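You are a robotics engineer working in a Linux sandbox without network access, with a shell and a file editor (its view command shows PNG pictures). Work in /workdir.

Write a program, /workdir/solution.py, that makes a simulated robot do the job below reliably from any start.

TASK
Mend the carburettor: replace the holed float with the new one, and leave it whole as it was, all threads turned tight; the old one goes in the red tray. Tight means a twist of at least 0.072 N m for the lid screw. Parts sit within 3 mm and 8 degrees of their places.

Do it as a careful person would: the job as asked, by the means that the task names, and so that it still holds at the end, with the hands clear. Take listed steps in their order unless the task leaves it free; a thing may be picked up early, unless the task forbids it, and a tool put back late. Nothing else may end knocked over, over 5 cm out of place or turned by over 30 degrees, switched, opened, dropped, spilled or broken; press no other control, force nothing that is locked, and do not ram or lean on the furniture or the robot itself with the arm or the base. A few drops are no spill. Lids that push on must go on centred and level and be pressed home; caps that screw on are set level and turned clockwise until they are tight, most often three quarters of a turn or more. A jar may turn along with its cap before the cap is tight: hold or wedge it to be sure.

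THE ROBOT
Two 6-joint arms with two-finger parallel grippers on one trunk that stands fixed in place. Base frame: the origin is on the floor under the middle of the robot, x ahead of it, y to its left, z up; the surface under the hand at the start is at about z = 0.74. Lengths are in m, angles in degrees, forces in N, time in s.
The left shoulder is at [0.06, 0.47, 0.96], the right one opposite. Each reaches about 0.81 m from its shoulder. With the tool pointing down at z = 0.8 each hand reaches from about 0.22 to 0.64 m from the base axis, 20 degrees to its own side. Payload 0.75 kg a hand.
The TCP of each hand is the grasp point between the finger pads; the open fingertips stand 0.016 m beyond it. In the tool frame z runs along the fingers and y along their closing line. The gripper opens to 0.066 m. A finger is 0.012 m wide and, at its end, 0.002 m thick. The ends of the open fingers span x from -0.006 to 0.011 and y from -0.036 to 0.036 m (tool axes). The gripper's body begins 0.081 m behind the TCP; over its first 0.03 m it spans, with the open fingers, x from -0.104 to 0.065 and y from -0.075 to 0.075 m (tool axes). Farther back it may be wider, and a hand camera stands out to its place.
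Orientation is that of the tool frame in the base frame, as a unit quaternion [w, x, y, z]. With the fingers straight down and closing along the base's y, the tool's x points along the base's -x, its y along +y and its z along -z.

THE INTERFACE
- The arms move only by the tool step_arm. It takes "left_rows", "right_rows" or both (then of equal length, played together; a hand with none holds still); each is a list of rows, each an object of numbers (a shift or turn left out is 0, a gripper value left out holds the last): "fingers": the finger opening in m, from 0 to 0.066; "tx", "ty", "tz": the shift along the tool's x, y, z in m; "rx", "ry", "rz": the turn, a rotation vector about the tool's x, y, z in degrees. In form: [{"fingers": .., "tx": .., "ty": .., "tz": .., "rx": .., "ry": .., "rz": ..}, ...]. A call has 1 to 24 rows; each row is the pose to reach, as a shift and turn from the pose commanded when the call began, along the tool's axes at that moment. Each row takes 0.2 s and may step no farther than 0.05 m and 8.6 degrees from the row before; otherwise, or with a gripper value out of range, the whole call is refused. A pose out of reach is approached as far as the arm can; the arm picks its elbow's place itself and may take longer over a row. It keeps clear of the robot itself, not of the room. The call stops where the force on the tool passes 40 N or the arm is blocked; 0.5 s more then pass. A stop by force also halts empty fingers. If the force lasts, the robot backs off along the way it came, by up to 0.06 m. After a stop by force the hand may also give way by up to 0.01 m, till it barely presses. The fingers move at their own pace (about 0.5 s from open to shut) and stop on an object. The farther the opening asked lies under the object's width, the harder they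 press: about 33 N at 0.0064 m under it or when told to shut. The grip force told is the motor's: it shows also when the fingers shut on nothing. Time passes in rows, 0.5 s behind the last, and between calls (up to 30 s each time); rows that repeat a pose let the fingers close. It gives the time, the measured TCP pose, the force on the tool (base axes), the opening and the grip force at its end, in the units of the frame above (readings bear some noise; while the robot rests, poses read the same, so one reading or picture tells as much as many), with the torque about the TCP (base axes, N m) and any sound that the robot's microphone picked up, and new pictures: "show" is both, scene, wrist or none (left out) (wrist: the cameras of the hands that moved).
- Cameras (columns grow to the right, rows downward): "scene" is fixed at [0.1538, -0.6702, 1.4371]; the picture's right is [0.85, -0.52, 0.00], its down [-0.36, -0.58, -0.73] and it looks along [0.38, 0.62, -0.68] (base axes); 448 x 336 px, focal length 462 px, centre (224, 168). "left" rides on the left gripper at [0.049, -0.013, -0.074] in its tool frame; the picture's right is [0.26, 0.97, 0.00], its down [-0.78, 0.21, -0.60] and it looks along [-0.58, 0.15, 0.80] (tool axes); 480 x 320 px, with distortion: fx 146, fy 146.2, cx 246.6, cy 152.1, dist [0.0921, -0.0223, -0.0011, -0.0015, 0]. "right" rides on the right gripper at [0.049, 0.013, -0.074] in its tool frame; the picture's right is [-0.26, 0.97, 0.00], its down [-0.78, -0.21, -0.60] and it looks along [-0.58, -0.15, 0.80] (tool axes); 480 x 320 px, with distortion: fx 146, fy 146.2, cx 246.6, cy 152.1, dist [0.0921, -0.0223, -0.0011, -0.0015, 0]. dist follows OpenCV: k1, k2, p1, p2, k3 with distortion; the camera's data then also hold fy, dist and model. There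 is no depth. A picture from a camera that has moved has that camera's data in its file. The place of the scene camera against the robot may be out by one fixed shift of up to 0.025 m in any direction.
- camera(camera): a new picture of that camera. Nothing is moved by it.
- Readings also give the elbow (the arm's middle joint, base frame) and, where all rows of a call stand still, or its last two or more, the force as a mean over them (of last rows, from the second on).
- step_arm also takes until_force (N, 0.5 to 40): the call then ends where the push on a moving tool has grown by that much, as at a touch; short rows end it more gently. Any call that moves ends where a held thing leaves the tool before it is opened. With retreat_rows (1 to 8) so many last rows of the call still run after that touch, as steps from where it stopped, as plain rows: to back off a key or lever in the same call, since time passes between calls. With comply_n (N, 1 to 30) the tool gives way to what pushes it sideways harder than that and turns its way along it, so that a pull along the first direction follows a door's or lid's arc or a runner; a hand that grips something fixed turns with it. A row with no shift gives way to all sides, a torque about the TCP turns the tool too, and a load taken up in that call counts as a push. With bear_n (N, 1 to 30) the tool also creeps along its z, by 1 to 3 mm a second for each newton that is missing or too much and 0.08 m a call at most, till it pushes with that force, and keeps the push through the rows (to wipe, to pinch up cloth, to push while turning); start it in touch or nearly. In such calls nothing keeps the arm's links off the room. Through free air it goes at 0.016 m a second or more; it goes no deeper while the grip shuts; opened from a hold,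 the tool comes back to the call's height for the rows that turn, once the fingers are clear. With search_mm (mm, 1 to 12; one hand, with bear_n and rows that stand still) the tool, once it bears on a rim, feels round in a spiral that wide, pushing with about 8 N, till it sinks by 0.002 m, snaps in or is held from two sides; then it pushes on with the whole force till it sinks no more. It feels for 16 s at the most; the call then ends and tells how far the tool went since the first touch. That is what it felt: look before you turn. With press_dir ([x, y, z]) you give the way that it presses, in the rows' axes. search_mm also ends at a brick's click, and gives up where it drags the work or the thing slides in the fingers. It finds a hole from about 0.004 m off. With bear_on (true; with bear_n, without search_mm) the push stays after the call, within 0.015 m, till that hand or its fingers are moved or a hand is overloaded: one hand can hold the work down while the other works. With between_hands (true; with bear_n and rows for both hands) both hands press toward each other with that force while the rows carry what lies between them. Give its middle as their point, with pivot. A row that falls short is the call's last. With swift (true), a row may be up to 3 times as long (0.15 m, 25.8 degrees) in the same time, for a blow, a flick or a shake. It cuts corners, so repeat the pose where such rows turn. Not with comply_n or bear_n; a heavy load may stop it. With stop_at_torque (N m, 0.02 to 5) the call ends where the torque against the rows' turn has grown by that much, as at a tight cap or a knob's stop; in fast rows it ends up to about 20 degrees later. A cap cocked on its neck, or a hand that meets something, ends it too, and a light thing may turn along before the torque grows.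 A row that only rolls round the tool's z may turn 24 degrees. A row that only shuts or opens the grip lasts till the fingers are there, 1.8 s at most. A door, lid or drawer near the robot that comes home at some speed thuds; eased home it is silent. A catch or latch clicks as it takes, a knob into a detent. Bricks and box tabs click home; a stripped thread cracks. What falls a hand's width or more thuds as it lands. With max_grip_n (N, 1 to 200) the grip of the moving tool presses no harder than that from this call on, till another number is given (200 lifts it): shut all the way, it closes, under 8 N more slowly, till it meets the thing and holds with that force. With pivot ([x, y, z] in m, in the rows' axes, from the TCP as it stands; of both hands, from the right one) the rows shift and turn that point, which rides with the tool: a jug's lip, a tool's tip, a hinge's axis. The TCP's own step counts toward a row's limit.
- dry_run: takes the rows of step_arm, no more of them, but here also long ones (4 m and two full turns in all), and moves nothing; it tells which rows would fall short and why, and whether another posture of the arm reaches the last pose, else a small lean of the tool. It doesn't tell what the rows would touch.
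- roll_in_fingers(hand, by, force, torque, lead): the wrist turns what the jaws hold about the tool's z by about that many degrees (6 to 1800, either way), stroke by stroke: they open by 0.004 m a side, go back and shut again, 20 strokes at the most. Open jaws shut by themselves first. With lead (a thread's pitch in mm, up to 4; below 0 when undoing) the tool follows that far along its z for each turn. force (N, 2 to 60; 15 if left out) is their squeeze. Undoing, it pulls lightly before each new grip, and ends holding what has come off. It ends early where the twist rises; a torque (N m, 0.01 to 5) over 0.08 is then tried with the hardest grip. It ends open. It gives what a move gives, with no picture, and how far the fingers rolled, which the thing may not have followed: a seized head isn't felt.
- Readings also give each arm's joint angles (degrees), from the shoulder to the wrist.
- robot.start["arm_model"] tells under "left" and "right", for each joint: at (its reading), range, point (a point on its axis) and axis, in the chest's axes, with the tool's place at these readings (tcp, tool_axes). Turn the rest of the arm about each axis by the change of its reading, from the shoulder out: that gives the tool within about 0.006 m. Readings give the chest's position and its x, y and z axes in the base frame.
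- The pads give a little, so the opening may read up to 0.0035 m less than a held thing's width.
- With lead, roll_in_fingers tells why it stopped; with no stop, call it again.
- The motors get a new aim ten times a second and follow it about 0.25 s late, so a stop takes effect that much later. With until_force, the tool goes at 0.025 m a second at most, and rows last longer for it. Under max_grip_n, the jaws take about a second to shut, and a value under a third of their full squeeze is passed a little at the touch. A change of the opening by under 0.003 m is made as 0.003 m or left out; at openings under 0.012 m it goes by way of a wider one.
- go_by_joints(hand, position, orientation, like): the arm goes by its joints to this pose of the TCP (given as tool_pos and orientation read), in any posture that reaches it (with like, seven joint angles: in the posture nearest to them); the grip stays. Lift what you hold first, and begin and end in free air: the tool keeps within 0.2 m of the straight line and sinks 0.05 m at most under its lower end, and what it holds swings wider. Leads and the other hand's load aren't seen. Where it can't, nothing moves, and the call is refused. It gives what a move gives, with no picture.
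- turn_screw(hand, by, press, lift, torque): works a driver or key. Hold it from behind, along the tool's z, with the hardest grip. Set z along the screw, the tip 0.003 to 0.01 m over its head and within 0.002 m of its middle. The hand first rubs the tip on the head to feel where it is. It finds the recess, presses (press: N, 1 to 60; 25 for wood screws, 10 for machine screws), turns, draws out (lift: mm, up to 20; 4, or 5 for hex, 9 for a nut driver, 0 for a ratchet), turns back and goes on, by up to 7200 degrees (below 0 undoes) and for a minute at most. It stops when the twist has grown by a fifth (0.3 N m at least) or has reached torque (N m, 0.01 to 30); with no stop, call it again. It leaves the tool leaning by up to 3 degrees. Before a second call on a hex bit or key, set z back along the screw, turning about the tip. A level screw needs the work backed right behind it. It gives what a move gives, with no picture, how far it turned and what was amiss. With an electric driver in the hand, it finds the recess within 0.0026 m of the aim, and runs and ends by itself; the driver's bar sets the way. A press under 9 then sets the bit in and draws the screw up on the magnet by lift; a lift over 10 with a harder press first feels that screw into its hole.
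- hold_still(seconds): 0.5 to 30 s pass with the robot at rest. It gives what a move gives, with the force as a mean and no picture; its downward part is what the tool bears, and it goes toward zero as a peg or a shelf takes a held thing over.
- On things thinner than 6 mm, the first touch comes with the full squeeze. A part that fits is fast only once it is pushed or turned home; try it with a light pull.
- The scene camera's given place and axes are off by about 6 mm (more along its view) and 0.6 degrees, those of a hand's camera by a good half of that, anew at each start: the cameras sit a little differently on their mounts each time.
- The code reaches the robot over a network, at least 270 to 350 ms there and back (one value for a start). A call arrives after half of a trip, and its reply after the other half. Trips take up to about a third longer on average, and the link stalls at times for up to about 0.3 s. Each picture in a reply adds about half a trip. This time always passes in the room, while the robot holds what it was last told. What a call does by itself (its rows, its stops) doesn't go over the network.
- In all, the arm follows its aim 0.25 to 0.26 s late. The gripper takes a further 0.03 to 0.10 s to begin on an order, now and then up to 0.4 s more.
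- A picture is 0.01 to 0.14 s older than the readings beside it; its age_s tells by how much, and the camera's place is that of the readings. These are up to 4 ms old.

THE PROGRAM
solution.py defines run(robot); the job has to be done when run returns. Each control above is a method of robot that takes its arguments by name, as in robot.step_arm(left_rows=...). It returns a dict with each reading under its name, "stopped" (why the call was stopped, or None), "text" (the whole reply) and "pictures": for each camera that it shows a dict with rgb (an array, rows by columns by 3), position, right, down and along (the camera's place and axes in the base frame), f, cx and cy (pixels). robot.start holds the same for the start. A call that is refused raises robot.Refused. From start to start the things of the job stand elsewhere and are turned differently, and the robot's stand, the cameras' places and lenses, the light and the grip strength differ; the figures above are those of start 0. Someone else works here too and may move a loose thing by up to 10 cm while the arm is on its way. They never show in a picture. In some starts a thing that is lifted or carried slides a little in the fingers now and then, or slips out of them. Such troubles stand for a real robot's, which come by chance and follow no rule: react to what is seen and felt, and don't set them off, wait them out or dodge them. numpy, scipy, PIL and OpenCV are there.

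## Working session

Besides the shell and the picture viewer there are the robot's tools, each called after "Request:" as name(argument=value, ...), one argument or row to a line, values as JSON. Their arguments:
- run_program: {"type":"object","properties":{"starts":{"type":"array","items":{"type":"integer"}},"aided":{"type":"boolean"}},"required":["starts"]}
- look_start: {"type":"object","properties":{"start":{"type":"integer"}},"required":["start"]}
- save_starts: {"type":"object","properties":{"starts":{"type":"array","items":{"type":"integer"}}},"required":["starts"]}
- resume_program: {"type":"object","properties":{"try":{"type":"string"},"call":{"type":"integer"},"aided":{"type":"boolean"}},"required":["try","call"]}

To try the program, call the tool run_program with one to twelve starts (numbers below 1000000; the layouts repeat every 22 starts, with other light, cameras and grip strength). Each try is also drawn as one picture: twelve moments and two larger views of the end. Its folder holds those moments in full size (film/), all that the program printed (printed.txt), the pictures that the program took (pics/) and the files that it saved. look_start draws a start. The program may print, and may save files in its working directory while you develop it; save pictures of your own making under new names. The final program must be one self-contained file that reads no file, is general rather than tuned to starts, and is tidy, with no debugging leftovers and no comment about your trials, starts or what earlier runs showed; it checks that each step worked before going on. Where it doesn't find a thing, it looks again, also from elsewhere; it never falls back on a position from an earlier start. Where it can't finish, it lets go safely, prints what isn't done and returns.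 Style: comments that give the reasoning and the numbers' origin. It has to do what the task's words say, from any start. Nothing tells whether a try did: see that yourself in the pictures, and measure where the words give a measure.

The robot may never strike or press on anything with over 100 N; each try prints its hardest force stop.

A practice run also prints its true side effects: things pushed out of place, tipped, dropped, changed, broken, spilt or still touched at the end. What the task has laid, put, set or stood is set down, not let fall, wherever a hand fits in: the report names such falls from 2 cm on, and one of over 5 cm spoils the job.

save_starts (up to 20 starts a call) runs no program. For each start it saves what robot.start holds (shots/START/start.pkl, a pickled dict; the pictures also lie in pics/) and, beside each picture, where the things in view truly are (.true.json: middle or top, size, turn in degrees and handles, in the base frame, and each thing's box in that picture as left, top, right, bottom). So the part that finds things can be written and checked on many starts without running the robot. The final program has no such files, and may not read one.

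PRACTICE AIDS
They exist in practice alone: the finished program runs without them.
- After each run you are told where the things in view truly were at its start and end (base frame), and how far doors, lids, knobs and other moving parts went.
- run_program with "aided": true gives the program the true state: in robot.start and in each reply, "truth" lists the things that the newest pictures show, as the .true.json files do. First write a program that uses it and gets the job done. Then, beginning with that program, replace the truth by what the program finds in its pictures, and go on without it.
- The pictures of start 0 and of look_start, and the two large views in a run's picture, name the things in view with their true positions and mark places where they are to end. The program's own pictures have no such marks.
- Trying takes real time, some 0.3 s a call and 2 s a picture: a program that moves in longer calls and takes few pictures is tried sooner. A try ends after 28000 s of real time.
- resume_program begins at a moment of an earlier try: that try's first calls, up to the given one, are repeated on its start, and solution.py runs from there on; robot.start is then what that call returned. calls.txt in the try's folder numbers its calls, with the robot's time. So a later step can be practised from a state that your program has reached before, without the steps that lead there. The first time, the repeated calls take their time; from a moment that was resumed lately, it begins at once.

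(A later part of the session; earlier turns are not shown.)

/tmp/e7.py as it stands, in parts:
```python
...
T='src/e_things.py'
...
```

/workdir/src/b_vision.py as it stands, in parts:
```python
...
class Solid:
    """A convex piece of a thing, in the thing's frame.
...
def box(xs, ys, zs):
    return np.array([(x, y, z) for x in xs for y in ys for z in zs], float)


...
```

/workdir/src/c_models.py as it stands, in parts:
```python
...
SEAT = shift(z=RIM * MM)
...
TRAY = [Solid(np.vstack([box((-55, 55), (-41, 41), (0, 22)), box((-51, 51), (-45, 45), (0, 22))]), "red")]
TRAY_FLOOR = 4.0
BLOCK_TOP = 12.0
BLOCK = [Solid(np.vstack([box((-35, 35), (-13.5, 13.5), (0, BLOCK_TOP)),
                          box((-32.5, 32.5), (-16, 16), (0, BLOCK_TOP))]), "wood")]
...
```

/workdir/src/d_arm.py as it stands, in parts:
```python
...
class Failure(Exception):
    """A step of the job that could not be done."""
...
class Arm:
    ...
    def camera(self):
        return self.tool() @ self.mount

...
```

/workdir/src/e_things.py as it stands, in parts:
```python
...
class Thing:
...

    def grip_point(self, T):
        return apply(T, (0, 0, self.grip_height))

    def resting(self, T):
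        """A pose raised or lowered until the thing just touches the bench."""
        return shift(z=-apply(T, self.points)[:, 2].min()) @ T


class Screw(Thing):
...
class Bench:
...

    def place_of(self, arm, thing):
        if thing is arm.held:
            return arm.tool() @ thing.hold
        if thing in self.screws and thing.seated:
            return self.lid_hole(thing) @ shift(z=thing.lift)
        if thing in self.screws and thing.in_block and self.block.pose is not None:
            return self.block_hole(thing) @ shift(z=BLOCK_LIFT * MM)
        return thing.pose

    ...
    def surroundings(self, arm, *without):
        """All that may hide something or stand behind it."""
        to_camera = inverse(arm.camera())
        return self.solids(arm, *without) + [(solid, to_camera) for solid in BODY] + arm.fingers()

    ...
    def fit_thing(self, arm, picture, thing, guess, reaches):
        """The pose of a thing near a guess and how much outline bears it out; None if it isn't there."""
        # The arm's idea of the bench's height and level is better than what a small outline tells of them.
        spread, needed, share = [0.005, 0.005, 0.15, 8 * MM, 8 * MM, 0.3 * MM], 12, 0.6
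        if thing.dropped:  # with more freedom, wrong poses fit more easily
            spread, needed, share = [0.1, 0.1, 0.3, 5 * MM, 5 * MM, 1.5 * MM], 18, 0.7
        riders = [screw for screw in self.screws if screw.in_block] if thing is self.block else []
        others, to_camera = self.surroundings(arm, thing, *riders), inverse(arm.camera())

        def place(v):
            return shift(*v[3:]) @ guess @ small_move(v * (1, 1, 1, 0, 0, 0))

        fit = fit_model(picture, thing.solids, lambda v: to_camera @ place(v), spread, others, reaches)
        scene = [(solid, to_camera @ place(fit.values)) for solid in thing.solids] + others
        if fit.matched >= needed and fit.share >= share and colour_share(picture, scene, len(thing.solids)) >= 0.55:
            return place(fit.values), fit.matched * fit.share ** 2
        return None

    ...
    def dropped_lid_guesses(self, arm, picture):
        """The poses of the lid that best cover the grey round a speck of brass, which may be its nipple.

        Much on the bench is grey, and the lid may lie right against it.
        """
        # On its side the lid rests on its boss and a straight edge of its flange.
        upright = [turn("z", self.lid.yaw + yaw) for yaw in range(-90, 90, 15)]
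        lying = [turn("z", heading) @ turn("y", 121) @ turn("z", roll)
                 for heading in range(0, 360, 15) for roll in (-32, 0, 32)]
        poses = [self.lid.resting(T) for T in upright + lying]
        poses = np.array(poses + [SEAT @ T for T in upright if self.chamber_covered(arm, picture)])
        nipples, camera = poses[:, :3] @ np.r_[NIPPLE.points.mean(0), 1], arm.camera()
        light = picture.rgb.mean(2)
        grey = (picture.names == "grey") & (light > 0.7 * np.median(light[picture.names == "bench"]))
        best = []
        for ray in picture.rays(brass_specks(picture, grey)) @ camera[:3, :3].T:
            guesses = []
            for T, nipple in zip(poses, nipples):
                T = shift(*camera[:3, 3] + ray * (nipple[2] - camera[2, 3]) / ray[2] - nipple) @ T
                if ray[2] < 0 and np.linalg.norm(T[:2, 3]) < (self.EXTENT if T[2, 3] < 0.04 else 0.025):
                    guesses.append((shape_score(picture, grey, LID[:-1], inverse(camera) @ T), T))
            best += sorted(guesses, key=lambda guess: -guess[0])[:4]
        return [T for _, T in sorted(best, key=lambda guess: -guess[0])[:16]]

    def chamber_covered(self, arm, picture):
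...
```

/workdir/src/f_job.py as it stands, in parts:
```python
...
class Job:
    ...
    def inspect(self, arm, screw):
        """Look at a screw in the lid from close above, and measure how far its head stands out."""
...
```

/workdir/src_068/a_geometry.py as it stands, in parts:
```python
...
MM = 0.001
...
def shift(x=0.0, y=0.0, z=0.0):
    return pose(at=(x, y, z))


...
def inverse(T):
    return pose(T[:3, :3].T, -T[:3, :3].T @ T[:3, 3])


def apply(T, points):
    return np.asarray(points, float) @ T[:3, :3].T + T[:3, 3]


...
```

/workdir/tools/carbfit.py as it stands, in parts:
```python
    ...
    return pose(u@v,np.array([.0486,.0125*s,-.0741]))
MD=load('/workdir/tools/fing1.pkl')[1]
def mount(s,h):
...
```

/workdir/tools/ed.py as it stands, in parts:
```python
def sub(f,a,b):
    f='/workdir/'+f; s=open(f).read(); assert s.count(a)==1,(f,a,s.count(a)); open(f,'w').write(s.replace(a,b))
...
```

```bash
cd /workdir && sed -n 1,330p src/f_job.py
```

```text
# -------------------------------------------------------------------- the job

class Job:
    """Takes the carburettor apart and puts it together again, one arm at a time."""

    STEEPEST = 38          # lean of the fingers, in degrees, at which the hand still clears the bench
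    STEEPEST_IN_BORE = 24  # and at which they still fit into the chamber beside the float's stem
    STROKE = 88.0          # degrees; further round, the fingers would meet the lid's boss
    RISE = Screw.PITCH * STROKE / 360

    def __init__(self, robot):
        self.arms = [Arm(robot, "right"), Arm(robot, "left")]
        self.bench = Bench()
        self.arm = None  # the one that is over the bench
        self.calibrated = []

    # -- arms

    def park(self, arm):
        """Draw an arm back to its own side, well over the bench."""
        point = np.array([0.25, 0.38 * arm.side, BENCH_HEIGHT + 0.26]) - arm.origin + arm.error[6:9]
        arm.travel(hand_pose(point, 0))

    def other_arm(self):
        return next(arm for arm in self.arms if arm is not self.arm)

    def use(self, arm):
        """Make room for an arm, and calibrate it the first time."""
        if arm is not self.arm:
            self.park(self.arm or self.arms[1])
            self.arm = arm
        if arm not in self.calibrated:
            self.calibrate(arm)
            self.calibrated.append(arm)
        return arm

    def calibrate(self, arm):
        """Find the camera's place on the hand, and then the hand's place by the carburettor."""
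        points = [(0.02, 0)] if self.calibrated else [(0.46, -0.1), (0.46, -0.25), (0.46, 0.05), (0.36, -0.1)]
        nominal, best = arm.mount, 0.0
        for tries, (swing, point) in enumerate(itertools.product((0, 35, -35, 15, -15), points)):
            arm.travel(arm.view_of(point, 0.22, swing))
            if best < 0.65:
                shots = []
                for opening in (OPEN, 0.042, 0.02):
                    arm.set_fingers(opening)
                    shots.append((arm.look(), arm.opening))
                mount, matched = fit_mount(nominal, shots)
                if matched > best:
                    arm.mount, best = mount, matched
            # A true fit explains two thirds of the fingers' outline or more, unless the light is very poor.
            if best > 0.62 - 0.06 * tries and self.bench.find_carburettor(arm):
                break
        else:
            raise Failure("the carburettor is nowhere to be seen")
        # Views from other sides tell the joints' offsets from one another.
        for height, swing in ((0.17, -50 * arm.side), (0.15, 0), (0.19, 40 * arm.side)):
            arm.travel(arm.view_of((0.02, 0), height, swing))
            if not self.bench.look(arm).located and not self.bench.find_carburettor(arm):
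                raise Failure("the carburettor cannot be made out from close by")

    def survey(self):
        bench, (right, left) = self.bench, self.arms
        self.use(right)
        left.origin = right.origin - right.error[6:9]
        for point in bench.VIEWS[1:4]:
            right.travel(right.view_of(point, 0.2))
            picture = bench.look(right)
            for thing in (bench.tray, bench.new_float, bench.block):
                bench.spot(right, picture, thing)
        for thing in (bench.tray, bench.new_float):
            if thing.pose is None:
                self.find(thing)
        # Each screw goes to the arm that reaches it upright, or else to the right one.
        for screw in bench.screws:
            screw.arm = min(self.arms, key=lambda arm: max(arm.distance(bench.lid_hole(screw)[:3, 3]), 0.6))

    def find(self, thing):
        """Search for a thing with the arm at work, and then, if its hand is free, with the other."""
        for arm in [self.arm] if self.arm.held else [self.arm, self.other_arm(), self.arm]:
            if self.bench.search(self.use(arm), thing):
                return
            thing.dropped = thing.width > 0  # it may have been knocked over
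        raise Failure(f"the {thing.name} is nowhere to be seen")

    def confirm(self, picture, thing):
        """Make sure that a thing on the bench is still where the hand is making for."""
        planned = thing.pose
        if not self.bench.spot(self.arm, picture, thing):
            self.find(thing)
            raise Mishap(f"the {thing.name} was not where it had been")
        if np.linalg.norm((thing.pose - planned)[:3, 3]) > 0.025:
            raise Mishap(f"the {thing.name} has been moved")

    def persist(self, step, *arguments):
        """Do a step, and after a mishap free the hand and begin it again."""
        for _ in range(5):
            try:
                return step(*arguments)
            except Mishap as mishap:
                trouble = mishap
                print(f"Trying again: {mishap}.")
                self.free_hand()
        raise Failure(str(trouble))

    def rise(self, arm, height):
        """Raise the hand straight up."""
        arm.move(arm.within_reach(shift(z=height) @ arm.tool()), pace=0.005)

    def free_hand(self):
        """Set down whatever the hand holds, and raise it."""
        arm = self.arm
        if not arm.held:
            arm.set_fingers(max(arm.opening, 0.014))
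        self.rise(arm, 0.02)
        if arm.held and arm.held not in self.bench.screws:
            self.set_aside(arm)

    # -- carrying

    def hand_yaw(self, arm, thing, T):
        """How the hand is turned at a thing's pose: leaning outward then reaches farthest."""
        if thing in self.bench.screws:
            return -90 * arm.side
        if thing is self.bench.lid and max(arm.distance([T[:2, 3], (0, 0)])) < UPRIGHT_REACH + 0.015:
            return yaw_of(T) - 90 * arm.side  # the camera is then over an ear, and sees how the lid is turned
        return arm.bearing(T[:3, 3])

    def lean_for(self, arm, thing, T):
        """The least lean at which an arm can lift a thing straight up from a pose, and some to spare."""
        yaw = self.hand_yaw(arm, thing, T)
        point = thing.grip_point(T) + (0, 0, 0.045)
        for lean in range(0, self.STEEPEST + 1, 2):
            if arm.posture(hand_pose(point, yaw, lean, thing.pad)) is not None:
                return lean + 2 * (lean > 0)
        return np.inf

    def grip(self, arm, thing, T):
        """Shut the fingers on a thing that stands at a pose, and note how it sits in them."""
        arm.set_fingers(0)
        if abs(arm.opening - thing.width) > 0.0025:
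            arm.set_fingers(thing.opening)
            raise Mishap(f"the fingers missed the {thing.name}")
        self.take_up(arm, thing, T, thing.grip_point(T))
        thing.dropped = False

    def take_up(self, arm, thing, T, point, free=(1, 0, 1)):
        """Note a hold. The pads centre the gripped point, and leave the thing's axis only its `free` parts."""
        point, seen = apply(inverse(T), point), inverse(arm.tool()) @ T
        hinge = np.cross(seen[:3, 2], unit(seen[:3, 2] * free))
        aligned = turn(hinge, np.degrees(np.arcsin(np.linalg.norm(hinge)))) @ seen
        thing.hold = pose(aligned[:3, :3], apply(seen, point) * (1, 0, 1)) @ shift(*-point)
        thing.pose, thing.seated, arm.held = None, False, thing

    def release(self, arm):
        """Open the fingers and lift them off; returns the thing."""
        thing, arm.held = arm.held, None
        T = arm.tool() @ thing.hold
        thing.yaw = yaw_of(T)
        thing.pose = shift(*T[:3, 3]) @ turn("z", thing.yaw)
        arm.set_fingers(thing.width + 0.014)
        self.rise(arm, 0.025)
        return thing

    def pick(self, arm, thing, lean):
        def target():
            return hand_pose(thing.grip_point(thing.pose), self.hand_yaw(arm, thing, thing.pose), lean, thing.pad)

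        self.use(arm)
        arm.travel(arm.within_reach(arm.above(target(), 0.075)), fingers=thing.opening)
        for height in (0.028, 0.018):
            picture = self.bench.look(arm)
            if thing.dropped or not thing.seated and thing is not self.bench.old_float:
                self.confirm(picture, thing)
            arm.move(arm.above(target(), height), pace=0.008)
        arm.move(target(), pace=0.004)
        self.grip(arm, thing, thing.pose)
        self.rise(arm, 0.045)

    def holding_at(self, arm, T, yaw=None):
        """The tool's pose that brings the held thing to T, or turned about T's axis so that the hand has `yaw`."""
        tool = T @ inverse(arm.held.hold)
        if yaw is not None:
            tool = T @ turn("z", yaw - yaw_of(tool @ DOWN)) @ inverse(arm.held.hold)
        return tool

    def lower(self, arm, target):
        """Bring the tool down to a pose, or until it rests; returns how far above the pose that is.

        The arm is soft, so aiming 2 or 4 mm too deep presses with only as many newtons.
        """
        for beyond in (0.002, 0.004):
            arm.move(arm.above(target, -beyond), pace=0.003, touching=True)
            height = arm.tip(arm.tool())[2] - arm.tip(target)[2]
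            if not 1.2 * MM < height < 4 * MM or arm.force[2] > 6:  # friction alone reads up to 5 N
                break
        return height

    def set_down(self, arm, T, yaw):
        target = arm.within_reach(self.holding_at(arm, T, yaw))
        arm.move(arm.above(target, 0.016), pace=0.01)
        self.bench.look(arm)
        self.lower(arm, target)
        arm.relax()
        self.release(arm).pose[2, 3] = T[2, 3]

    def set_aside(self, arm, takers=()):
        """Stand the held thing on a free spot, within easy reach of the arms that will need it."""
        bench, thing, spot = self.bench, arm.held, None
        for point in bench.VIEWS:
            last, spot = spot, bench.free_spot(thing, [arm, *takers], min(tilt_of(DOWN @ thing.hold), self.STEEPEST))
            if spot is None:
                arm.travel(arm.view_of(point, 0.2))
            elif last is not None and np.linalg.norm((spot - last)[:3, 3]) < 0.03:
                break  # it is still free when seen from above it
            else:
                above = self.holding_at(arm, shift(z=0.115) @ spot, self.hand_yaw(arm, thing, spot))
                arm.travel(arm.within_reach(above))
            bench.look(arm)
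        else:
            raise Failure(f"there is no room to set the {thing.name} down")
        self.set_down(arm, spot, self.hand_yaw(arm, thing, spot))

    def put_in_tray(self, arm):
        bench, tray = self.bench, self.bench.tray
        for _ in range(3):
            planned = tray.pose
            yaw = arm.bearing(planned[:3, 3])
            arm.travel(arm.within_reach(self.holding_at(arm, shift(z=0.09) @ planned, yaw)))
            if not bench.spot(arm, bench.look(arm), tray):
                self.find(tray)
            if np.linalg.norm((tray.pose - planned)[:3, 3]) < 0.02:
                break
        floor = tray.pose @ shift(z=TRAY_FLOOR * MM)
        if arm.posture(self.holding_at(arm, floor, yaw)) is None:
            floor = shift(*-0.02 * unit(arm.offset(floor[:3, 3]))) @ floor  # 8 mm are still left to the wall
        if arm.posture(self.holding_at(arm, floor, yaw)) is None:
            raise Mishap("the tray is out of this hand's reach")
        self.set_down(arm, floor, yaw)

    def fit_in(self, arm, seat, depth, yaw):
        """Lower the held thing straight into the chamber, which it enters by `depth`."""
        bench, thing = self.bench, arm.held

        def target(height):
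            return arm.within_reach(self.holding_at(arm, shift(z=height) @ seat, yaw))

        # A deep part is tried in the mouth first, so that a miss presses no harder.
        entered = depth - 0.004
        arm.travel(arm.above(target(entered), 0.035))
        for _ in range(4):
            bench.fit_hold(arm, bench.look(arm))
            arm.move(arm.above(target(entered), 0.016), pace=0.004)
            picture = bench.look(arm)
            bench.fit_hold(arm, picture)
            if picture.located and self.lower(arm, target(entered)) < 2.5 * MM and (
                    not entered or self.lower(arm, target(0)) < 4 * MM):
                self.release(arm)
                thing.pose, thing.seated = seat, True
                return
            self.rise(arm, (target(depth + 0.005) - arm.tool())[2, 3])
            arm.move(arm.above(target(entered), 0.035))
        raise Mishap(f"the {thing.name} will not go in")

    def carry(self, thing, goal, put):
        """Bring a thing to the pose goal() and put(arm) it there; by way of the bench if no arm reaches both."""
        for _ in range(3):
            self.find_upright(thing)
            leans = {arm: (self.lean_for(arm, thing, thing.pose), self.lean_for(arm, thing, goal()))
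                     for arm in self.arms}
            arm = min(self.arms, key=lambda a: max(leans[a]) + 5 * (a is not self.arm))
            in_bore = thing.seated or np.linalg.norm(goal()[:2, 3]) < MM
            if max(leans[arm]) <= (self.STEEPEST_IN_BORE if in_bore else self.STEEPEST):
                self.pick(arm, thing, max(leans[arm]))
                return put(arm)
            self.move_aside(thing, [min(self.arms, key=lambda a: leans[a][1])])
        raise Failure(f"neither arm can bring the {thing.name} to its place")

    def move_aside(self, thing, takers):
        """Move a thing to a free spot within easy reach of the arms that will need it."""
        self.find_upright(thing)
        leans = {arm: self.lean_for(arm, thing, thing.pose) for arm in self.arms}
        arm = min(self.arms, key=lambda a: leans[a] + 5 * (a is not self.arm))
        if np.isinf(leans[arm]):
            raise Failure(f"the {thing.name} is out of reach")
        spot = self.bench.free_spot(thing, [arm, *takers], leans[arm])
        lean = leans[arm] if spot is None else np.clip(self.lean_for(arm, thing, spot), leans[arm], self.STEEPEST)
        self.pick(arm, thing, lean)
        self.set_aside(arm, takers)

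    # -- things that have fallen

    def find_upright(self, thing):
        """See to it that a thing's place is known and that it stands the right way up."""
        for _ in range(5):
            if thing.pose is None or thing.dropped:
                self.find(thing)
            if tilt_of(thing.pose) < 45:
                return
            self.stand_up(thing)
        raise Failure(f"the {thing.name} will not stand up")

    def side_grip(self, arm, thing):
        """The tool's pose at the stem of a lying float, or with its pads on the upper edge of the lid's flange."""
        T = thing.pose
        heading, bearing = np.degrees(np.arctan2(T[1, 2], T[0, 2])), arm.bearing(T[:3, 3])
        place = shift(*thing.grip_point(T))
        if thing is self.bench.lid:
            # Leaning half as far as the flange does, the hand still clears the carburettor.
            level = np.cross((0, 0, 1), T[:3, 2])
            place = shift(*T[:3, 3] + 19 * MM * unit(np.cross(T[:3, 2], level))) @ turn(level, (tilt_of(T) - 90) / 2)
            heading -= 90 * arm.side
        return place @ hand_pose((0, 0, 0), bearing + np.clip(wrap(heading - bearing), -155, 155), 0, thing.pad)

    def stand_up(self, thing):
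        """Pick up a thing that lies on its side, and set it down with the hand leaning so far that it rights itself."""
        bench, is_lid = self.bench, thing is self.bench.lid
        arm = self.use(min(self.arms, key=lambda a: a.distance(thing.pose[:3, 3]) + 0.02 * (a is not self.arm)))
        arm.travel(arm.view_of(thing.pose[:3, 3], 0.135), fingers=0.03)
        self.confirm(bench.look(arm), thing)
        # It will lean crosswise to the arm, where the wrist steers best, with its body toward the robot's middle.
        across = arm.bearing((0, 0)) + 90 * arm.side
        spot = bench.free_spot(thing, [arm], hand=apply(turn("z", across), (-0.1, 0, 0)))
        if spot is None:
            raise Failure(f"there is no room to stand the {thing.name} up")

        target = arm.within_reach(self.side_grip(arm, thing))
        arm.travel(arm.within_reach(target @ shift(z=-0.04)))
```

```bash
cd /workdir && sed -n 331,620p src/f_job.py
```

```text
        bench.look(arm)
        arm.move(target, pace=0.005)
        arm.set_fingers(0)
        self.take_up(arm, thing, thing.pose, apply(target, thing.pad), (0, 1, 0) if is_lid else (1, 0, 1))
        self.rise(arm, 0.04)

        # The lid rights itself from a tilt of 70 degrees, a float from 45.
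        x, y, _ = (DOWN @ thing.hold)[:3, 2]
        lean = turn("z", across) @ turn("y", -40 if is_lid else -60) @ turn("z", -np.degrees(np.arctan2(y, x)))
        target = arm.within_reach(self.holding_at(arm, thing.resting(pose((lean @ DOWN @ thing.hold)[:3, :3], spot[:3, 3]))))
        arm.travel(shift(z=0.02) @ target)
        self.lower(arm, target)
        thing.pose, arm.held = spot, None
        arm.set_fingers(0.025)
        arm.move(arm.within_reach(arm.tool() @ shift(z=-0.04)), pace=0.003)

    # -- screws

    def at_head(self, arm, screw, hole, height, yaw):
        """The fingers round a screw's head that stands `height` over a hole."""
        point = screw.grip_point(shift(z=height) @ hole)
        target = arm.within_reach(hand_pose(point, yaw, 0, screw.pad))
        # Leaning lowers a corner of the open fingertips, 7 mm from their middle.
        return shift(z=0.007 * np.sin(np.radians(tilt_of(target @ DOWN)))) @ target

    def inspect(self, arm, screw):
        """Look at a screw in the lid from close above, and measure how far its head stands out."""
        bench, hole = self.bench, self.bench.lid_hole(screw)
        for yaw in (-90, -70, -110):
            target = self.at_head(arm, screw, hole, 0, yaw * arm.side)
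            if np.linalg.norm(arm.miss(target)[3:5]) > 0.025:
                arm.travel(arm.above(target, 0.035), fingers=screw.opening)
                bench.look(arm)
            else:
                arm.set_fingers(screw.opening)
                self.rise(arm, (target - arm.tool())[2, 3] + 0.022)
            arm.move(arm.above(target, 0.015), pace=0.005)
            picture = bench.look(arm)
            lift = bench.head_lift(arm, picture, hole)
            if picture.located and lift is not None:
                screw.lift = float(np.clip(lift, 0, Screw.TRAVEL))
                return lift
        raise Failure(f"the {screw.name} cannot be seen in the lid")

    def straddle(self, arm, screw, hole):
        """Lower the open fingers on either side of a screw's head until their tips rest; returns whether they do.

        Only 2.8 mm of the head are straight-sided, and touch gives the height better than sight does.
        """
        return self.lower(arm, self.at_head(arm, screw, hole, 0, -90 * arm.side)) < 1.5 * MM

    def swivel(self, arm, screw, degrees, fingers, pace=20.0):
        """Turn the hand about a screw in the lid; returns whether it ends round the head with its tips on the lid."""
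        rest = self.at_head(arm, screw, self.bench.lid_hole(screw), -MM, -90 * arm.side)
        arm.swivel(rest, screw.pad, degrees, fingers, pace)
        off = apply(arm.tool(), screw.pad) - apply(rest, screw.pad)
        aside, lean = np.linalg.norm(off[:2]), tilt_of(arm.tool() @ DOWN) - tilt_of(rest @ DOWN)
        # A tip that has come down on the head stands at least 2.8 mm higher, but a centred one clears it.
        return aside < 2.5 * MM and lean < 3 and off[2] < (4 * MM if aside < 1.3 * MM else 1.6 * MM + screw.lift / 2)

    def regrip(self, arm, screw, sense):
        """Bring the open fingers round a screw's head, ready for a stroke."""
        hole, yaw = self.bench.lid_hole(screw), -90 * arm.side - sense * self.STROKE / 2
        for attempt in range(9):
            if attempt % 3 == 2:
                self.inspect(arm, screw)
            if apply(arm.tool(), screw.pad)[2] > hole[2, 3] + 0.011:
                self.straddle(arm, screw, hole)
            if self.swivel(arm, screw, yaw - yaw_of(arm.tool() @ DOWN), screw.opening):
                return
        raise Mishap(f"the fingers will not settle round the {screw.name}")

    def stroke(self, arm, screw, sense, degrees=STROKE, pace=20.0):
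        """Turn a screw by a stroke of the wrist: anticlockwise for sense 1, clockwise for -1."""
        for attempt in range(6):
            if attempt % 2:
                self.inspect(arm, screw)
            self.regrip(arm, screw, sense)
            self.swivel(arm, screw, sense * degrees, 0, pace)
            if abs(arm.opening - screw.width) < 1.2 * MM:
                screw.lift = float(np.clip(screw.lift + sense * self.RISE, 0, Screw.TRAVEL))
                return
        raise Mishap(f"the fingers keep missing the {screw.name}")

    def wind(self, arm, screw, sense, strokes, pace=20.0):
        for _ in range(strokes):
            self.stroke(arm, screw, sense, pace=pace)

    def draw_out(self, arm, screw):
        """Pull lightly on a screw while turning it; returns whether it came."""
        self.stroke(arm, screw, 1, self.STROKE - 25)
        low, point = arm.tool(), apply(arm.tool(), screw.pad)
        hold = inverse(low) @ self.bench.lid_hole(screw) @ shift(z=Screw.TRAVEL)
        # The arm is so soft that a thread which still holds just keeps it down.
        arm.move(shift(*point) @ shift(z=0.009) @ turn("z", 20) @ shift(*-point) @ low, pace=0.003, touching=True)
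        if arm.opening > screw.width / 2 and arm.tool()[2, 3] - low[2, 3] > 0.004:
            self.take_up(arm, screw, arm.tool() @ hold, screw.grip_point(arm.tool() @ hold))
            self.rise(arm, 0.012)
            return True
        self.lower(arm, low)
        return False

    def plant(self, arm, screw, hole, find_mouth, depth):
        """Stand the held screw `depth` deep in hole(screw), whose mouth find_mouth(arm, screw) looks for.

        With 1 mm of play it may take some pecks.
        """
        def target(place, depth):
            T = shift(*place[:3, 3] - bias) @ shift(y=aside, z=screw.foot - depth)
            return arm.within_reach(self.holding_at(arm, T, -90 * arm.side))

        bias = np.zeros(3)  # by which the hand tends to land beside its aim
        # The pads fix the screw's tip crosswise, but along them it may have tipped unseen.
        for aside in MM * np.array([0, 0, 0, 1.5, -1.5, 0, 3, -3, 1.5, -1.5, 0, 4.5, -4.5]):
            mouth = find_mouth(arm, screw)
            arm.move(arm.above(target(mouth, 0.002), 0.043))
            arm.move(arm.above(target(mouth, 0.002), 0.015), pace=0.005)
            self.bench.fit_screw_hold(arm, self.bench.look(arm))
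            if self.lower(arm, target(mouth, 0.002)) < 1.2 * MM:
                if np.linalg.norm((hole(screw) - mouth)[:2, 3]) > 2 * MM:
                    # The shank draws a turned lid back until the tip is over the thread.
                    arm.move(target(hole(screw), 0.005), pace=0.002, touching=True)
                if self.lower(arm, target(hole(screw), depth)) < depth - 1.5 * MM:
                    self.release(arm).pose = None
                    return
            bias[:2] += 0.4 * (arm.tip(arm.tool()) - mouth[:3, 3] - (0, aside, 0))[:2]
            self.rise(arm, 0.045)
        raise Failure(f"the {screw.name} will not go into its hole")

    def find_block_hole(self, arm, screw):
        hole = self.bench.block_hole(screw)
        arm.travel(self.at_head(arm, screw, hole, 0.055, -90 * arm.side))
        self.confirm(self.bench.look(arm), self.bench.block)
        return self.bench.block_hole(screw)

    def view_lid(self, arm):
        """Measure how the lid lies on the chamber; returns whether it lies flat."""
        # From here the camera looks straight down on the lid, which shows clear of the fingers.
        arm.travel(arm.within_reach(hand_pose((0, -0.035 * arm.side, 0.135), -90 * arm.side)))
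        return self.bench.spot_lid(arm)

    def find_lid_hole(self, arm, screw):
        """Without its screws, the lid turns on its spigot at a touch."""
        self.view_lid(arm)
        return turn("z", yaw_of(self.bench.lid.pose)) @ self.bench.lid_hole(screw)

    def unscrew(self, arm, screw):
        """Undo a screw until it comes away in the fingers."""
        for _ in range(8):
            lift = self.inspect(arm, screw)
            if lift > 0.9 * MM:
                break
            self.wind(arm, screw, 1, 3, pace=4.0)  # a tight screw gives way only slowly to fingers
            self.wind(arm, screw, 1, 9)
        else:
            raise Failure(f"the {screw.name} will not come undone")
        for _ in range(8):
            self.wind(arm, screw, 1, max(round((Screw.TRAVEL - screw.lift) / self.RISE), 0) + 2)
            if self.draw_out(arm, screw):
                return
        raise Failure(f"the {screw.name} will not come out")

    def take_out(self, screw):
        """Unscrew a screw and stand it in the block; on its flat tip on the bench if the block is too far off."""
        bench, arm = self.bench, self.use(screw.arm)
        if not arm.held:
            self.unscrew(arm, screw)
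        if bench.block.pose is not None and arm.distance(bench.block_hole(screw)[:3, 3]) < UPRIGHT_REACH + 0.015:
            self.plant(arm, screw, bench.block_hole, self.find_block_hole, 0.003)
            screw.in_block = True
        else:
            self.set_aside(arm)

    def fetch(self, arm, screw):
        """Pick up a parked screw, with the fingertips 1 mm under its head.

        It would be cocked if they closed off its middle, or touched the light block and dragged it along.
        """
        bench = self.bench

        def target(height):
            return arm.above(self.at_head(arm, screw, screw.pose, -0.0022, -90 * arm.side), height)

        def find(picture):
            if not bench.spot_screw(arm, picture, screw):
                raise Mishap(f"the {screw.name} is not where it was stood")

        screw.pose = bench.place_of(arm, screw)
        for height, go in ((0.05, arm.travel), (0.016, arm.move)):
            go(target(height), 0.02)
            picture = bench.look(arm)
            if screw.in_block:
                self.confirm(picture, bench.block)
                screw.pose = bench.place_of(arm, screw)
        find(picture)
        for leeway in (0.6, 0.7, 0.8, 1.0, 1.3, np.inf):
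            arm.move(target(0), pace=0.003)
            find(bench.look(arm))
            if np.all(np.abs(arm.miss(target(0))[3:]) < MM * leeway * np.array([3, 1, 2])):
                break
            arm.move(target(0.016), pace=0.004)
        self.grip(arm, screw, screw.pose)
        screw.in_block = False
        self.rise(arm, 0.02)

    def put_back(self, screw):
        """Stand a parked screw in its hole in the lid."""
        bench, arm = self.bench, self.use(screw.arm)
        if screw.in_block or screw.pose is not None:
            self.fetch(arm, screw)
        if arm.held:
            self.plant(arm, screw, bench.lid_hole, self.find_lid_hole, 0.006)
        screw.seated, bench.lid.pose = True, SEAT
        self.inspect(arm, screw)

    def tighten(self, screw):
        """Run a screw down until its head is on the lid, and then turn it tight."""
        arm = self.use(screw.arm)
        for _ in range(8):
            if self.inspect(arm, screw) < 0.7 * MM:
                break
            self.wind(arm, screw, -1, max(round(screw.lift / self.RISE) - 2, 4))
        else:
            raise Failure(f"the {screw.name} does not go down its thread")
        if screw.owed is None:
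            self.wind(arm, screw, -1, 8)
            screw.owed = int(np.clip(6 + 2.5 * (33 - arm.grip), 6, 40))
        while screw.owed:
            self.stroke(arm, screw, -1, pace=4.0)
            screw.owed -= 1
        self.inspect(arm, screw)

    # -- steps

    def remove_lid(self):
        self.move_aside(self.bench.lid, [])

    def remove_old_float(self):
        bench = self.bench
        self.carry(bench.old_float, lambda: bench.tray.pose, self.put_in_tray)

    def fit_new_float(self):
        seat, depth = shift(z=CHAMBER_FLOOR * MM), (RIM - CHAMBER_FLOOR) * MM
        self.carry(self.bench.new_float, lambda: seat, lambda arm: self.fit_in(arm, seat, depth, arm.bearing((0, 0))))

    def replace_lid(self):
        bench = self.bench
        self.carry(bench.lid, lambda: SEAT, lambda arm: self.fit_in(arm, SEAT, SPIGOT * MM, None))
        if not self.view_lid(self.arm) or abs(yaw_of(bench.lid.pose)) > 6:
            raise Mishap("the lid does not sit square on the chamber")

    def steps(self):
        right, left = self.bench.screws
        return [
            ("find the carburettor and the parts", self.survey),
            ("take the right screw out", self.take_out, right),
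            ("take the left screw out", self.take_out, left),
            ("lift the lid off", self.remove_lid),
            ("put the holed float in the red tray", self.remove_old_float),
            ("put the new float in the chamber", self.fit_new_float),
            ("put the lid back on", self.replace_lid),
            ("put the left screw back", self.put_back, left),
            ("put the right screw back", self.put_back, right),
            ("tighten the right screw", self.tighten, right),
            ("tighten the left screw", self.tighten, left),
        ]


def run(robot):
    job = Job(robot)
    steps = job.steps()
    try:
        while steps:
            job.persist(*steps[0][1:])
            steps.pop(0)
        print("The carburettor is mended.")
    except (Failure, robot.Refused) as trouble:
        print(f"Giving up: {trouble}. Not done: " + "; ".join(step[0] for step in steps) + ".")
    try:
        job.free_hand()
        if job.arm.held:
            job.set_aside(job.arm)
        job.park(job.arm)
    except (Failure, robot.Refused) as trouble:
        print(f"The hand could not be drawn back: {trouble}.")
```

```bash
cd /workdir && cat tools/mk.py && cat exp/harness.py && cat exp/drop.py && cat tools/ed.py && ls exp tools
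```

```text
import sys,glob,base64
s=''.join(open(f).read() for f in sorted(glob.glob('/workdir/src/*.py')))
a=sys.argv[1:]
if a!=['final']:
    s+=open('/workdir/exp/harness.py').read()
    for x in a:
        if x.endswith('.st'): s+=f"CP={base64.b64encode(open(x,'rb').read())!r}\n"
        elif '=' in x: s+=x+'\n'
        else: s+=open(f'/workdir/exp/{x}.py').read()
open('/workdir/solution.py','w').write(s); compile(s,'s','exec')


# ======================= development harness (not part of the final program)
import pickle, io, base64, zlib, functools, traceback
np.set_printoptions(precision=1, suppress=True, linewidth=220)
class H: truth=[]; n=0; time=0; origin=None; pics=0; job=None; depth=0
class Counted:
    def __init__(s,robot): s.__dict__['r']=robot
    def __getattr__(s,k):
        v=getattr(s.r,k)
        if k in('start','Refused'): return v
        def f(**a):
            H.n+=1; r=v(**a); H.time=r.get('time',H.time); H.reply=r
            if r.get('truth') and k=='camera': H.truth=r['truth']
            if k!='camera' and (r.get('sound') or (r.get('stopped') and 'until_force' not in a)): say('!!',r.get('sound'),r.get('stopped'))
            return r
        return f
_print=print
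def say(*a):
    with open('log.txt','a') as f: _print(f'{H.n:4d} {H.time:6.0f} '+' '*H.depth,*a,file=f)
    if a[0] in('DONE','FAILED','!!'): _print(H.n,*a)
def print(*a): say('PRINT',*a); _print(H.n,*a)
def mm(T): return (T[:3,3]*1000).round(1)
def show(T): return f"{mm(T)} yaw {yaw_of(T@DOWN):.0f} lean {tilt_of(T@DOWN):.1f}"
TN={'lid':'float chamber lid','holed float':'holed float','new float':'new float','screw block':'screw block','red tray':'red tray','left screw':'lid screw','right screw':'lid screw'}
MID={'lid':17,'holed float':26,'new float':26,'screw block':6,'red tray':11,'left screw':-2.7,'right screw':-2.7}
def vs(thing,T):
    if T is None: return 'None'
    c=apply(T,(0,0,MID[thing.name]*MM))*1000
    s=f'{thing.name} est {c} y{yaw_of(T):.0f} t{tilt_of(T):.0f}'
    ts=[t for t in H.truth if t['name']==TN[thing.name] and 'centre' in t]
    if ts and H.origin is not None:
        t=min(ts,key=lambda t:np.linalg.norm((np.array(t['centre'])-H.origin)*1000-c))
        s+=f" ERR {c-(np.array(t['centre'])-H.origin)*1000} true y{t['yaw']:.0f} t{t['tilt']}"
    return s
def after(cls,name,f):
    g=getattr(cls,name)
    @functools.wraps(g)
    def w(*a,**k):
        r=g(*a,**k); f(r,*a,**k); return r
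    setattr(cls,name,w)
def traced(cls,name):
    g=getattr(cls,name)
    @functools.wraps(g)
    def w(s,*a,**k):
        say('>',name,*[getattr(x,'name',getattr(x,'hand',x if isinstance(x,(int,float)) else '')) for x in a]); H.depth+=1
        try: return g(s,*a,**k)
        finally: H.depth-=1
    setattr(cls,name,w)
_look=Arm.look
def look(arm):
    p=_look(arm); p.before=arm.tool(); p.n=H.n
    cv2.imwrite(f'p{H.n:04d}.png',p.rgb[:,:,::-1].astype(np.uint8))
    if H.origin is None:
        for t in H.truth:
            if t['name']=='float chamber lid' and 'centre' in t: H.origin=np.r_[t['centre'][:2],.74]
    return p
Arm.look=look
def dumps(obj):
    class P(pickle.Pickler):
        def persistent_id(s,o):
            if isinstance(o,Counted): return 'robot'
            if isinstance(o,type) and globals().get(o.__name__) is o: return o.__name__
    b=io.BytesIO(); P(b).dump(obj); return zlib.compress(b.getvalue())
def loads(b,robot=None):
    class U(pickle.Unpickler):
        def persistent_load(s,i): return robot if i=='robot' else globals()[i]
    r=U(io.BytesIO(zlib.decompress(b))).load()
    if isinstance(r[0],Job):
        for a,c in zip(r[0].bench.things,Bench().things):
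            for k in ('solids','points','foot','size','radius'): setattr(a,k,getattr(c,k))
            a.__dict__.setdefault('dropped',False)
        for a in r[0].arms:
            if 'lead' in a.__dict__: l=a.__dict__.pop('lead'); a.droop=np.zeros(6); a.command=a.aim(a.joints,l)
    return r
def on_locate(f,b,arm,p,reaches): p.fit=f
after(Bench,'locate',on_locate)
def on_look(p,b,arm):
    say('look',arm.hand[0],show(arm.tool()),f'{p.fit.matched}/{p.fit.seen}',p.located,'corr',(arm.tool()-p.before)[:3,3]*1000,round(angle_of(inverse(p.before)@arm.tool()),1))
    open(f'p{H.n:04d}.st','wb').write(dumps((b,arm,{k:v for k,v in p.__dict__.items() if k not in('rgb','names','fit')},H.truth,H.origin)))
after(Bench,'look',on_look)
after(Bench,'find_carburettor',lambda r,b,arm:say('carb',r,arm.hand,(arm.origin-arm.error[6:9])*1000,arm.error[:6]))
after(Bench,'spot',lambda r,b,arm,p,t:say('spot',r,vs(t,t.pose) if r else t.name))
after(Bench,'fit_hold',lambda r,b,arm,p:say('hold',r,apply(arm.held.hold,(0,0,arm.held.grip_height))*1000,vs(arm.held,arm.tool()@arm.held.hold)))
after(Bench,'fit_screw_hold',lambda r,b,arm,p:say('hold',apply(arm.held.hold,(0,0,.0017))*1000,vs(arm.held,arm.tool()@arm.held.hold)))
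after(Bench,'spot_screw',lambda r,b,arm,p,s:say('screw',r,apply(inverse(arm.tool())@s.pose,(0,0,.0017))*1000,vs(s,s.pose)))
def on_lift(r,b,arm,p,h):
    s=b.screws[int(h[1,3]>0)]; say('lift',None if r is None else round(r*1000,1),'expected',round(s.lift*1000,1),vs(s,h@shift(z=r or 0)))
after(Bench,'head_lift',on_lift)
after(Bench,'spot_lid',lambda r,b,arm:say('lid check',r,round(yaw_of(b.lid.pose),1),vs(b.lid,b.lid.pose)[-14:],getattr(b,'fits','')))
after(Job,'straddle',lambda r,j,arm,s,h:say('straddle',r,(apply(arm.tool(),s.pad)-h[:3,3])*1000))
def on_sw(r,j,arm,s,deg,f,pace=20.):
    off=(apply(arm.tool(),s.pad)-j.bench.lid_hole(s)[:3,3])*1000; t=tilt_of(arm.tool()@DOWN)
    H.sw.append(np.r_[f>0,np.linalg.norm(off[:2]),off[2],t,r])
    if VERB or not r and f: say('sw',r,round(deg),off,round(t,1),arm.opening)
H.sw=[]
after(Job,'swivel',on_sw)
def sw_stats():
    a=np.array(H.sw); H.sw=[]
    for o in (1,0):
        b=a[a[:,0]==o] if len(a) else []
        if len(b): say('   sw','open' if o else 'shut',len(b),'ok',int(b[:,4].sum()),'xy',np.percentile(b[:,1],[50,90]),'z',np.percentile(b[:,2],[0,50,90,100]),'tilt',np.percentile(b[:,3],[50,100]))
VERB=0
def on_wind(r,j,arm,s,sense,n,pace=20):
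    if H.origin is not None and (pace<20 or n==8):
        arm.robot.camera(camera=arm.hand); say('  wound',round(arm.grip,1),vs(s,j.bench.lid_hole(s)))
after(Job,'wind',on_wind)
after(Bench,'free_spot',lambda r,b,t,*a,**k:say('free',None if r is None else mm(r)))
after(Job,'lower',lambda r,j,arm,T:say('lowered',round(r*1000,1)))
after(Job,'grip',lambda r,j,arm,t,T:say('grip',arm.opening,arm.grip,show(arm.tool()),apply(t.hold,(0,0,t.grip_height))*1000))
after(Job,'draw_out',lambda r,j,arm,s:say('draw',r,arm.opening,show(arm.tool())))
_fm=fit_mount
def fit_mount(n,s):
    r=_fm(n,s); say('mount',(r[0]-n)[:3,3]*1000,round(r[1],2)); return r
for n in 'use park calibrate pick set_down set_aside put_in_tray fit_in move_aside plant fetch wind release free_hand stand_up'.split():
    if n!='use': traced(Job,n)
traced(Bench,'search')
_move=Arm.move
def move(arm,T,fingers=None,pace=.025,touching=False):
    r=_move(arm,T,fingers,pace,touching)
    if pace<=.003: say('down to z',round(arm.tip(T)[2]*1000,1),'off',(arm.tip(arm.tool())-arm.tip(T))*1000,'fz',arm.force[2],'elbow',round(arm.joints[2]))
    return r
Arm.move=move
CP=None; STOP=99
_run=run
def run(robot):
    robot=Counted(robot)
    if CP: job,k0,H.n,H.origin=loads(base64.b64decode(CP),robot)
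    else: job,k0=Job(robot),0
    H.job=job
    try:
        for k,step in enumerate(job.steps()):
            if k<k0: continue
            if k>=STOP: return
            open(f'cp{k:02d}_{H.n}.st','wb').write(dumps((job,k,H.n,H.origin)))
            say('=====',k,step[0]); job.persist(*step[1:]); sw_stats()
        say('DONE')
    except (Failure,robot.Refused) as e:
        say('FAILED',repr(e)); say(traceback.format_exc()[-1500:])
    job.free_hand(); job.park(job.arm)
_drive=Arm.drive
def drive(arm,path,leads,fingers=None,**k):
    touching=False
    j,l,b,T=arm.joints,arm.lead(),arm.read,arm.tool()
    r=_drive(arm,path,leads,fingers,**k)
    g=arm.joints
    with open('drives.pkl','ab') as f: pickle.dump(dict(n=H.n,hand=arm.hand,j=j,lead=l,path=np.array(path),leads=np.array([l if x is None else x for x in leads]),droop=arm.droop,cmd=arm.command,read=arm.read,gone=(arm.joints if g is None else g)-j,touch=touching,stop=r['stopped'],held=arm.held and arm.held.name,T0=T,T1=arm.tool(),f=r[arm.hand+'_ft_force'],k=k),f)
    return r
Arm.drive=drive

def run(robot):
    robot=Counted(robot)
    job,k0,H.n,H.origin=loads(base64.b64decode(CP),robot); H.n=N0
    for a in job.arms: a.take(robot.start); a.command=a.aim(a.joints,np.zeros(6))
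    b=job.bench; th=getattr(b,WHAT); rng=np.random.default_rng(SEED)
    if LOST: th.pose=None; th.dropped=True; th.seated=False
    def get():
        job.find_upright(th)
        leans={a:max(job.lean_for(a,th,th.pose),job.lean_for(a,th,SEAT)) for a in job.arms}
        a=min(job.arms,key=lambda a:leans[a]+8*(a is not job.arm)); job.pick(a,th,min(leans[a],38))
    for k in range(ND):
        say('===== drop',k)
        try: job.persist(get)
        except (Failure,robot.Refused) as e: say('FAILED',repr(e)); say(traceback.format_exc()[-900:]); return
        a=job.arm; ang=rng.uniform(-180,180); r=rng.uniform(*RAD)
        T=shift(*CENTRE)@turn('z',ang)@shift(r,0,rng.uniform(.04,.07))@turn('z',-ang)
        a.travel(a.within_reach(a.leant(job.holding_at(a,T,job.hand_yaw(a,th,T)),LEAN)))
        a.set_fingers(th.width+.006); a.held=None; th.dropped=True; job.rise(a,.03); a.look()
        print('fell',[(((np.array(t['centre'])-H.origin)*1000).round(),t['tilt']) for t in H.truth if t['name']==TN[th.name]])
def sub(f,a,b):
    f='/workdir/'+f; s=open(f).read(); assert s.count(a)==1,(f,a,s.count(a)); open(f,'w').write(s.replace(a,b))
def between(f,a,b,new):
    f='/workdir/'+f; s=open(f).read(); assert s.count(a)==1,(f,a,s.count(a)); i=s.index(a); j=s.index(b,i) if b else len(s); open(f,'w').write(s[:i]+new+s[j:])
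exp:
bear.py
cyc.py
dbg.py
drop.py
e1.py
e10.py
e11.py
e12.py
e13.py
e14.py
e15.py
e16.py
e17.py
e18.py
e19.py
e2.py
e20.py
e21.py
e22.py
e22base.py
e23.py
e24.py
e25.py
e26.py
e27.py
e28.py
e29.py
e3.py
e30.py
e31.py
e32.py
e33.py
e4.py
e5.py
e6.py
e7.py
e8.py
e9.py
harness.py
harness_052.py
harness_053.py
ik.py
lib.py
lidx.py
n1.py
n2.py
n3.py
n4.py
n5.py
peek.py
pk.py
ring.py
sb.py
sd.py
vdrive.py

tools:
ba0.py
carbfit.pkl
carbfit.py
carbfit.txt
col.py
core.py
crops.py
dd.py
dr.py
ed.py
fing0.py
fing1.pkl
fing1.py
geo.py
jan.py
kcal.py
mk.py
mont.py
st.py
stp.py
t1.py
t10.py
t11.py
t12.py
t13.py
t14.py
t15.py
t2.py
t3.py
t4.py
t5.py
t6.py
t7.py
t8.py
t9.py
tab.py
tm2.py
tmount.py
zoom.py
```

```bash
cd /workdir && cp -r src src_075 && cat > /tmp/e.py <<'EOF'
import sys; sys.path.insert(0,'/workdir/tools')
from ed import *
sub('src/f_job.py','''        screw.seated, bench.lid.pose = True, SEAT
        self.inspect(arm, screw)
''','''        screw.seated, bench.lid.pose = True, SEAT
        # Until it is turned, it stands out by the thread's travel or more.
        if not any(2 * MM < self.inspect(arm, screw) < 8 * MM for _ in range(3)):
            raise Failure(f"the {screw.name} does not stand in its hole")
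''')
sub('src/c_models.py','''TRAY_FLOOR = 4.0
''','''TRAY_FLOOR = 4.0
TRAY_BOTTOM = Solid(box((-55, 55), (-45, 45), (0, TRAY_FLOOR)), "red")
''')
sub('src/e_things.py','''    def resting(self, T):
        """A pose raised or lowered until the thing just touches the bench."""
        return shift(z=-apply(T, self.points)[:, 2].min()) @ T

''','')
sub('src/e_things.py','''    def grip_point(self, T):
        return apply(T, (0, 0, self.grip_height))

''','''    def grip_point(self, T):
        return apply(T, (0, 0, self.grip_height))

''')
sub('src/e_things.py','''    def place_of(self, arm, thing):
''','''    def resting(self, thing, T):
        """A pose raised or lowered until the thing just touches the bench, or the floor of the tray."""
        tray = self.tray
        in_tray = thing is not tray and tray.pose is not None and np.all(
            np.abs((inverse(tray.pose) @ T)[:2, 3]) < tray.size[:2] / 2)
        return shift(z=in_tray * TRAY_FLOOR * MM - apply(T, thing.points)[:, 2].min()) @ T

    def place_of(self, arm, thing):
''')
s=open('/workdir/src/e_things.py').read()
s=s.replace('thing.resting(','self.resting(thing, ').replace('self.lid.resting(T)','self.resting(self.lid, T)')
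open('/workdir/src/e_things.py','w').write(s)
s=open('/workdir/src/f_job.py').read()
s=s.replace('thing.resting(','bench.resting(thing, ')
open('/workdir/src/f_job.py','w').write(s)
sub('src/e_things.py','''        others, to_camera = self.surroundings(arm, thing, *riders), inverse(arm.camera())
''','''        others, to_camera = self.surroundings(arm, thing, *riders), inverse(arm.camera())
        if thing.dropped:  # it may lie in the tray
            others = [(TRAY_BOTTOM if solid in TRAY else solid, T) for solid, T in others]
''')
sub('src/e_things.py','''        return [T for _, T in sorted(best, key=lambda guess: -guess[0])[:16]]
''','''        best = [T for _, T in sorted(best, key=lambda guess: -guess[0])[:16]]
        return [self.resting(self.lid, T) if T[2, 3] < 0.04 else T for T in best]
''')
EOF
python /tmp/e.py && sed -n 20,32p src/e_things.py && python tools/mk.py
```

```text
        self.seated = False   # in its place on the carburettor
        self.dropped = False  # so that it may lie any way up

    def grip_point(self, T):
        return apply(T, (0, 0, self.grip_height))


class Screw(Thing):
    PITCH = 0.7 * MM   # an M4 thread
    TRAVEL = 3.5 * MM  # how far the head rises until the thread lets go

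    def __init__(self, side):
        # The fingertips, which are centred at x = 3 mm, come down to 1.7 mm above the head's under face.
```

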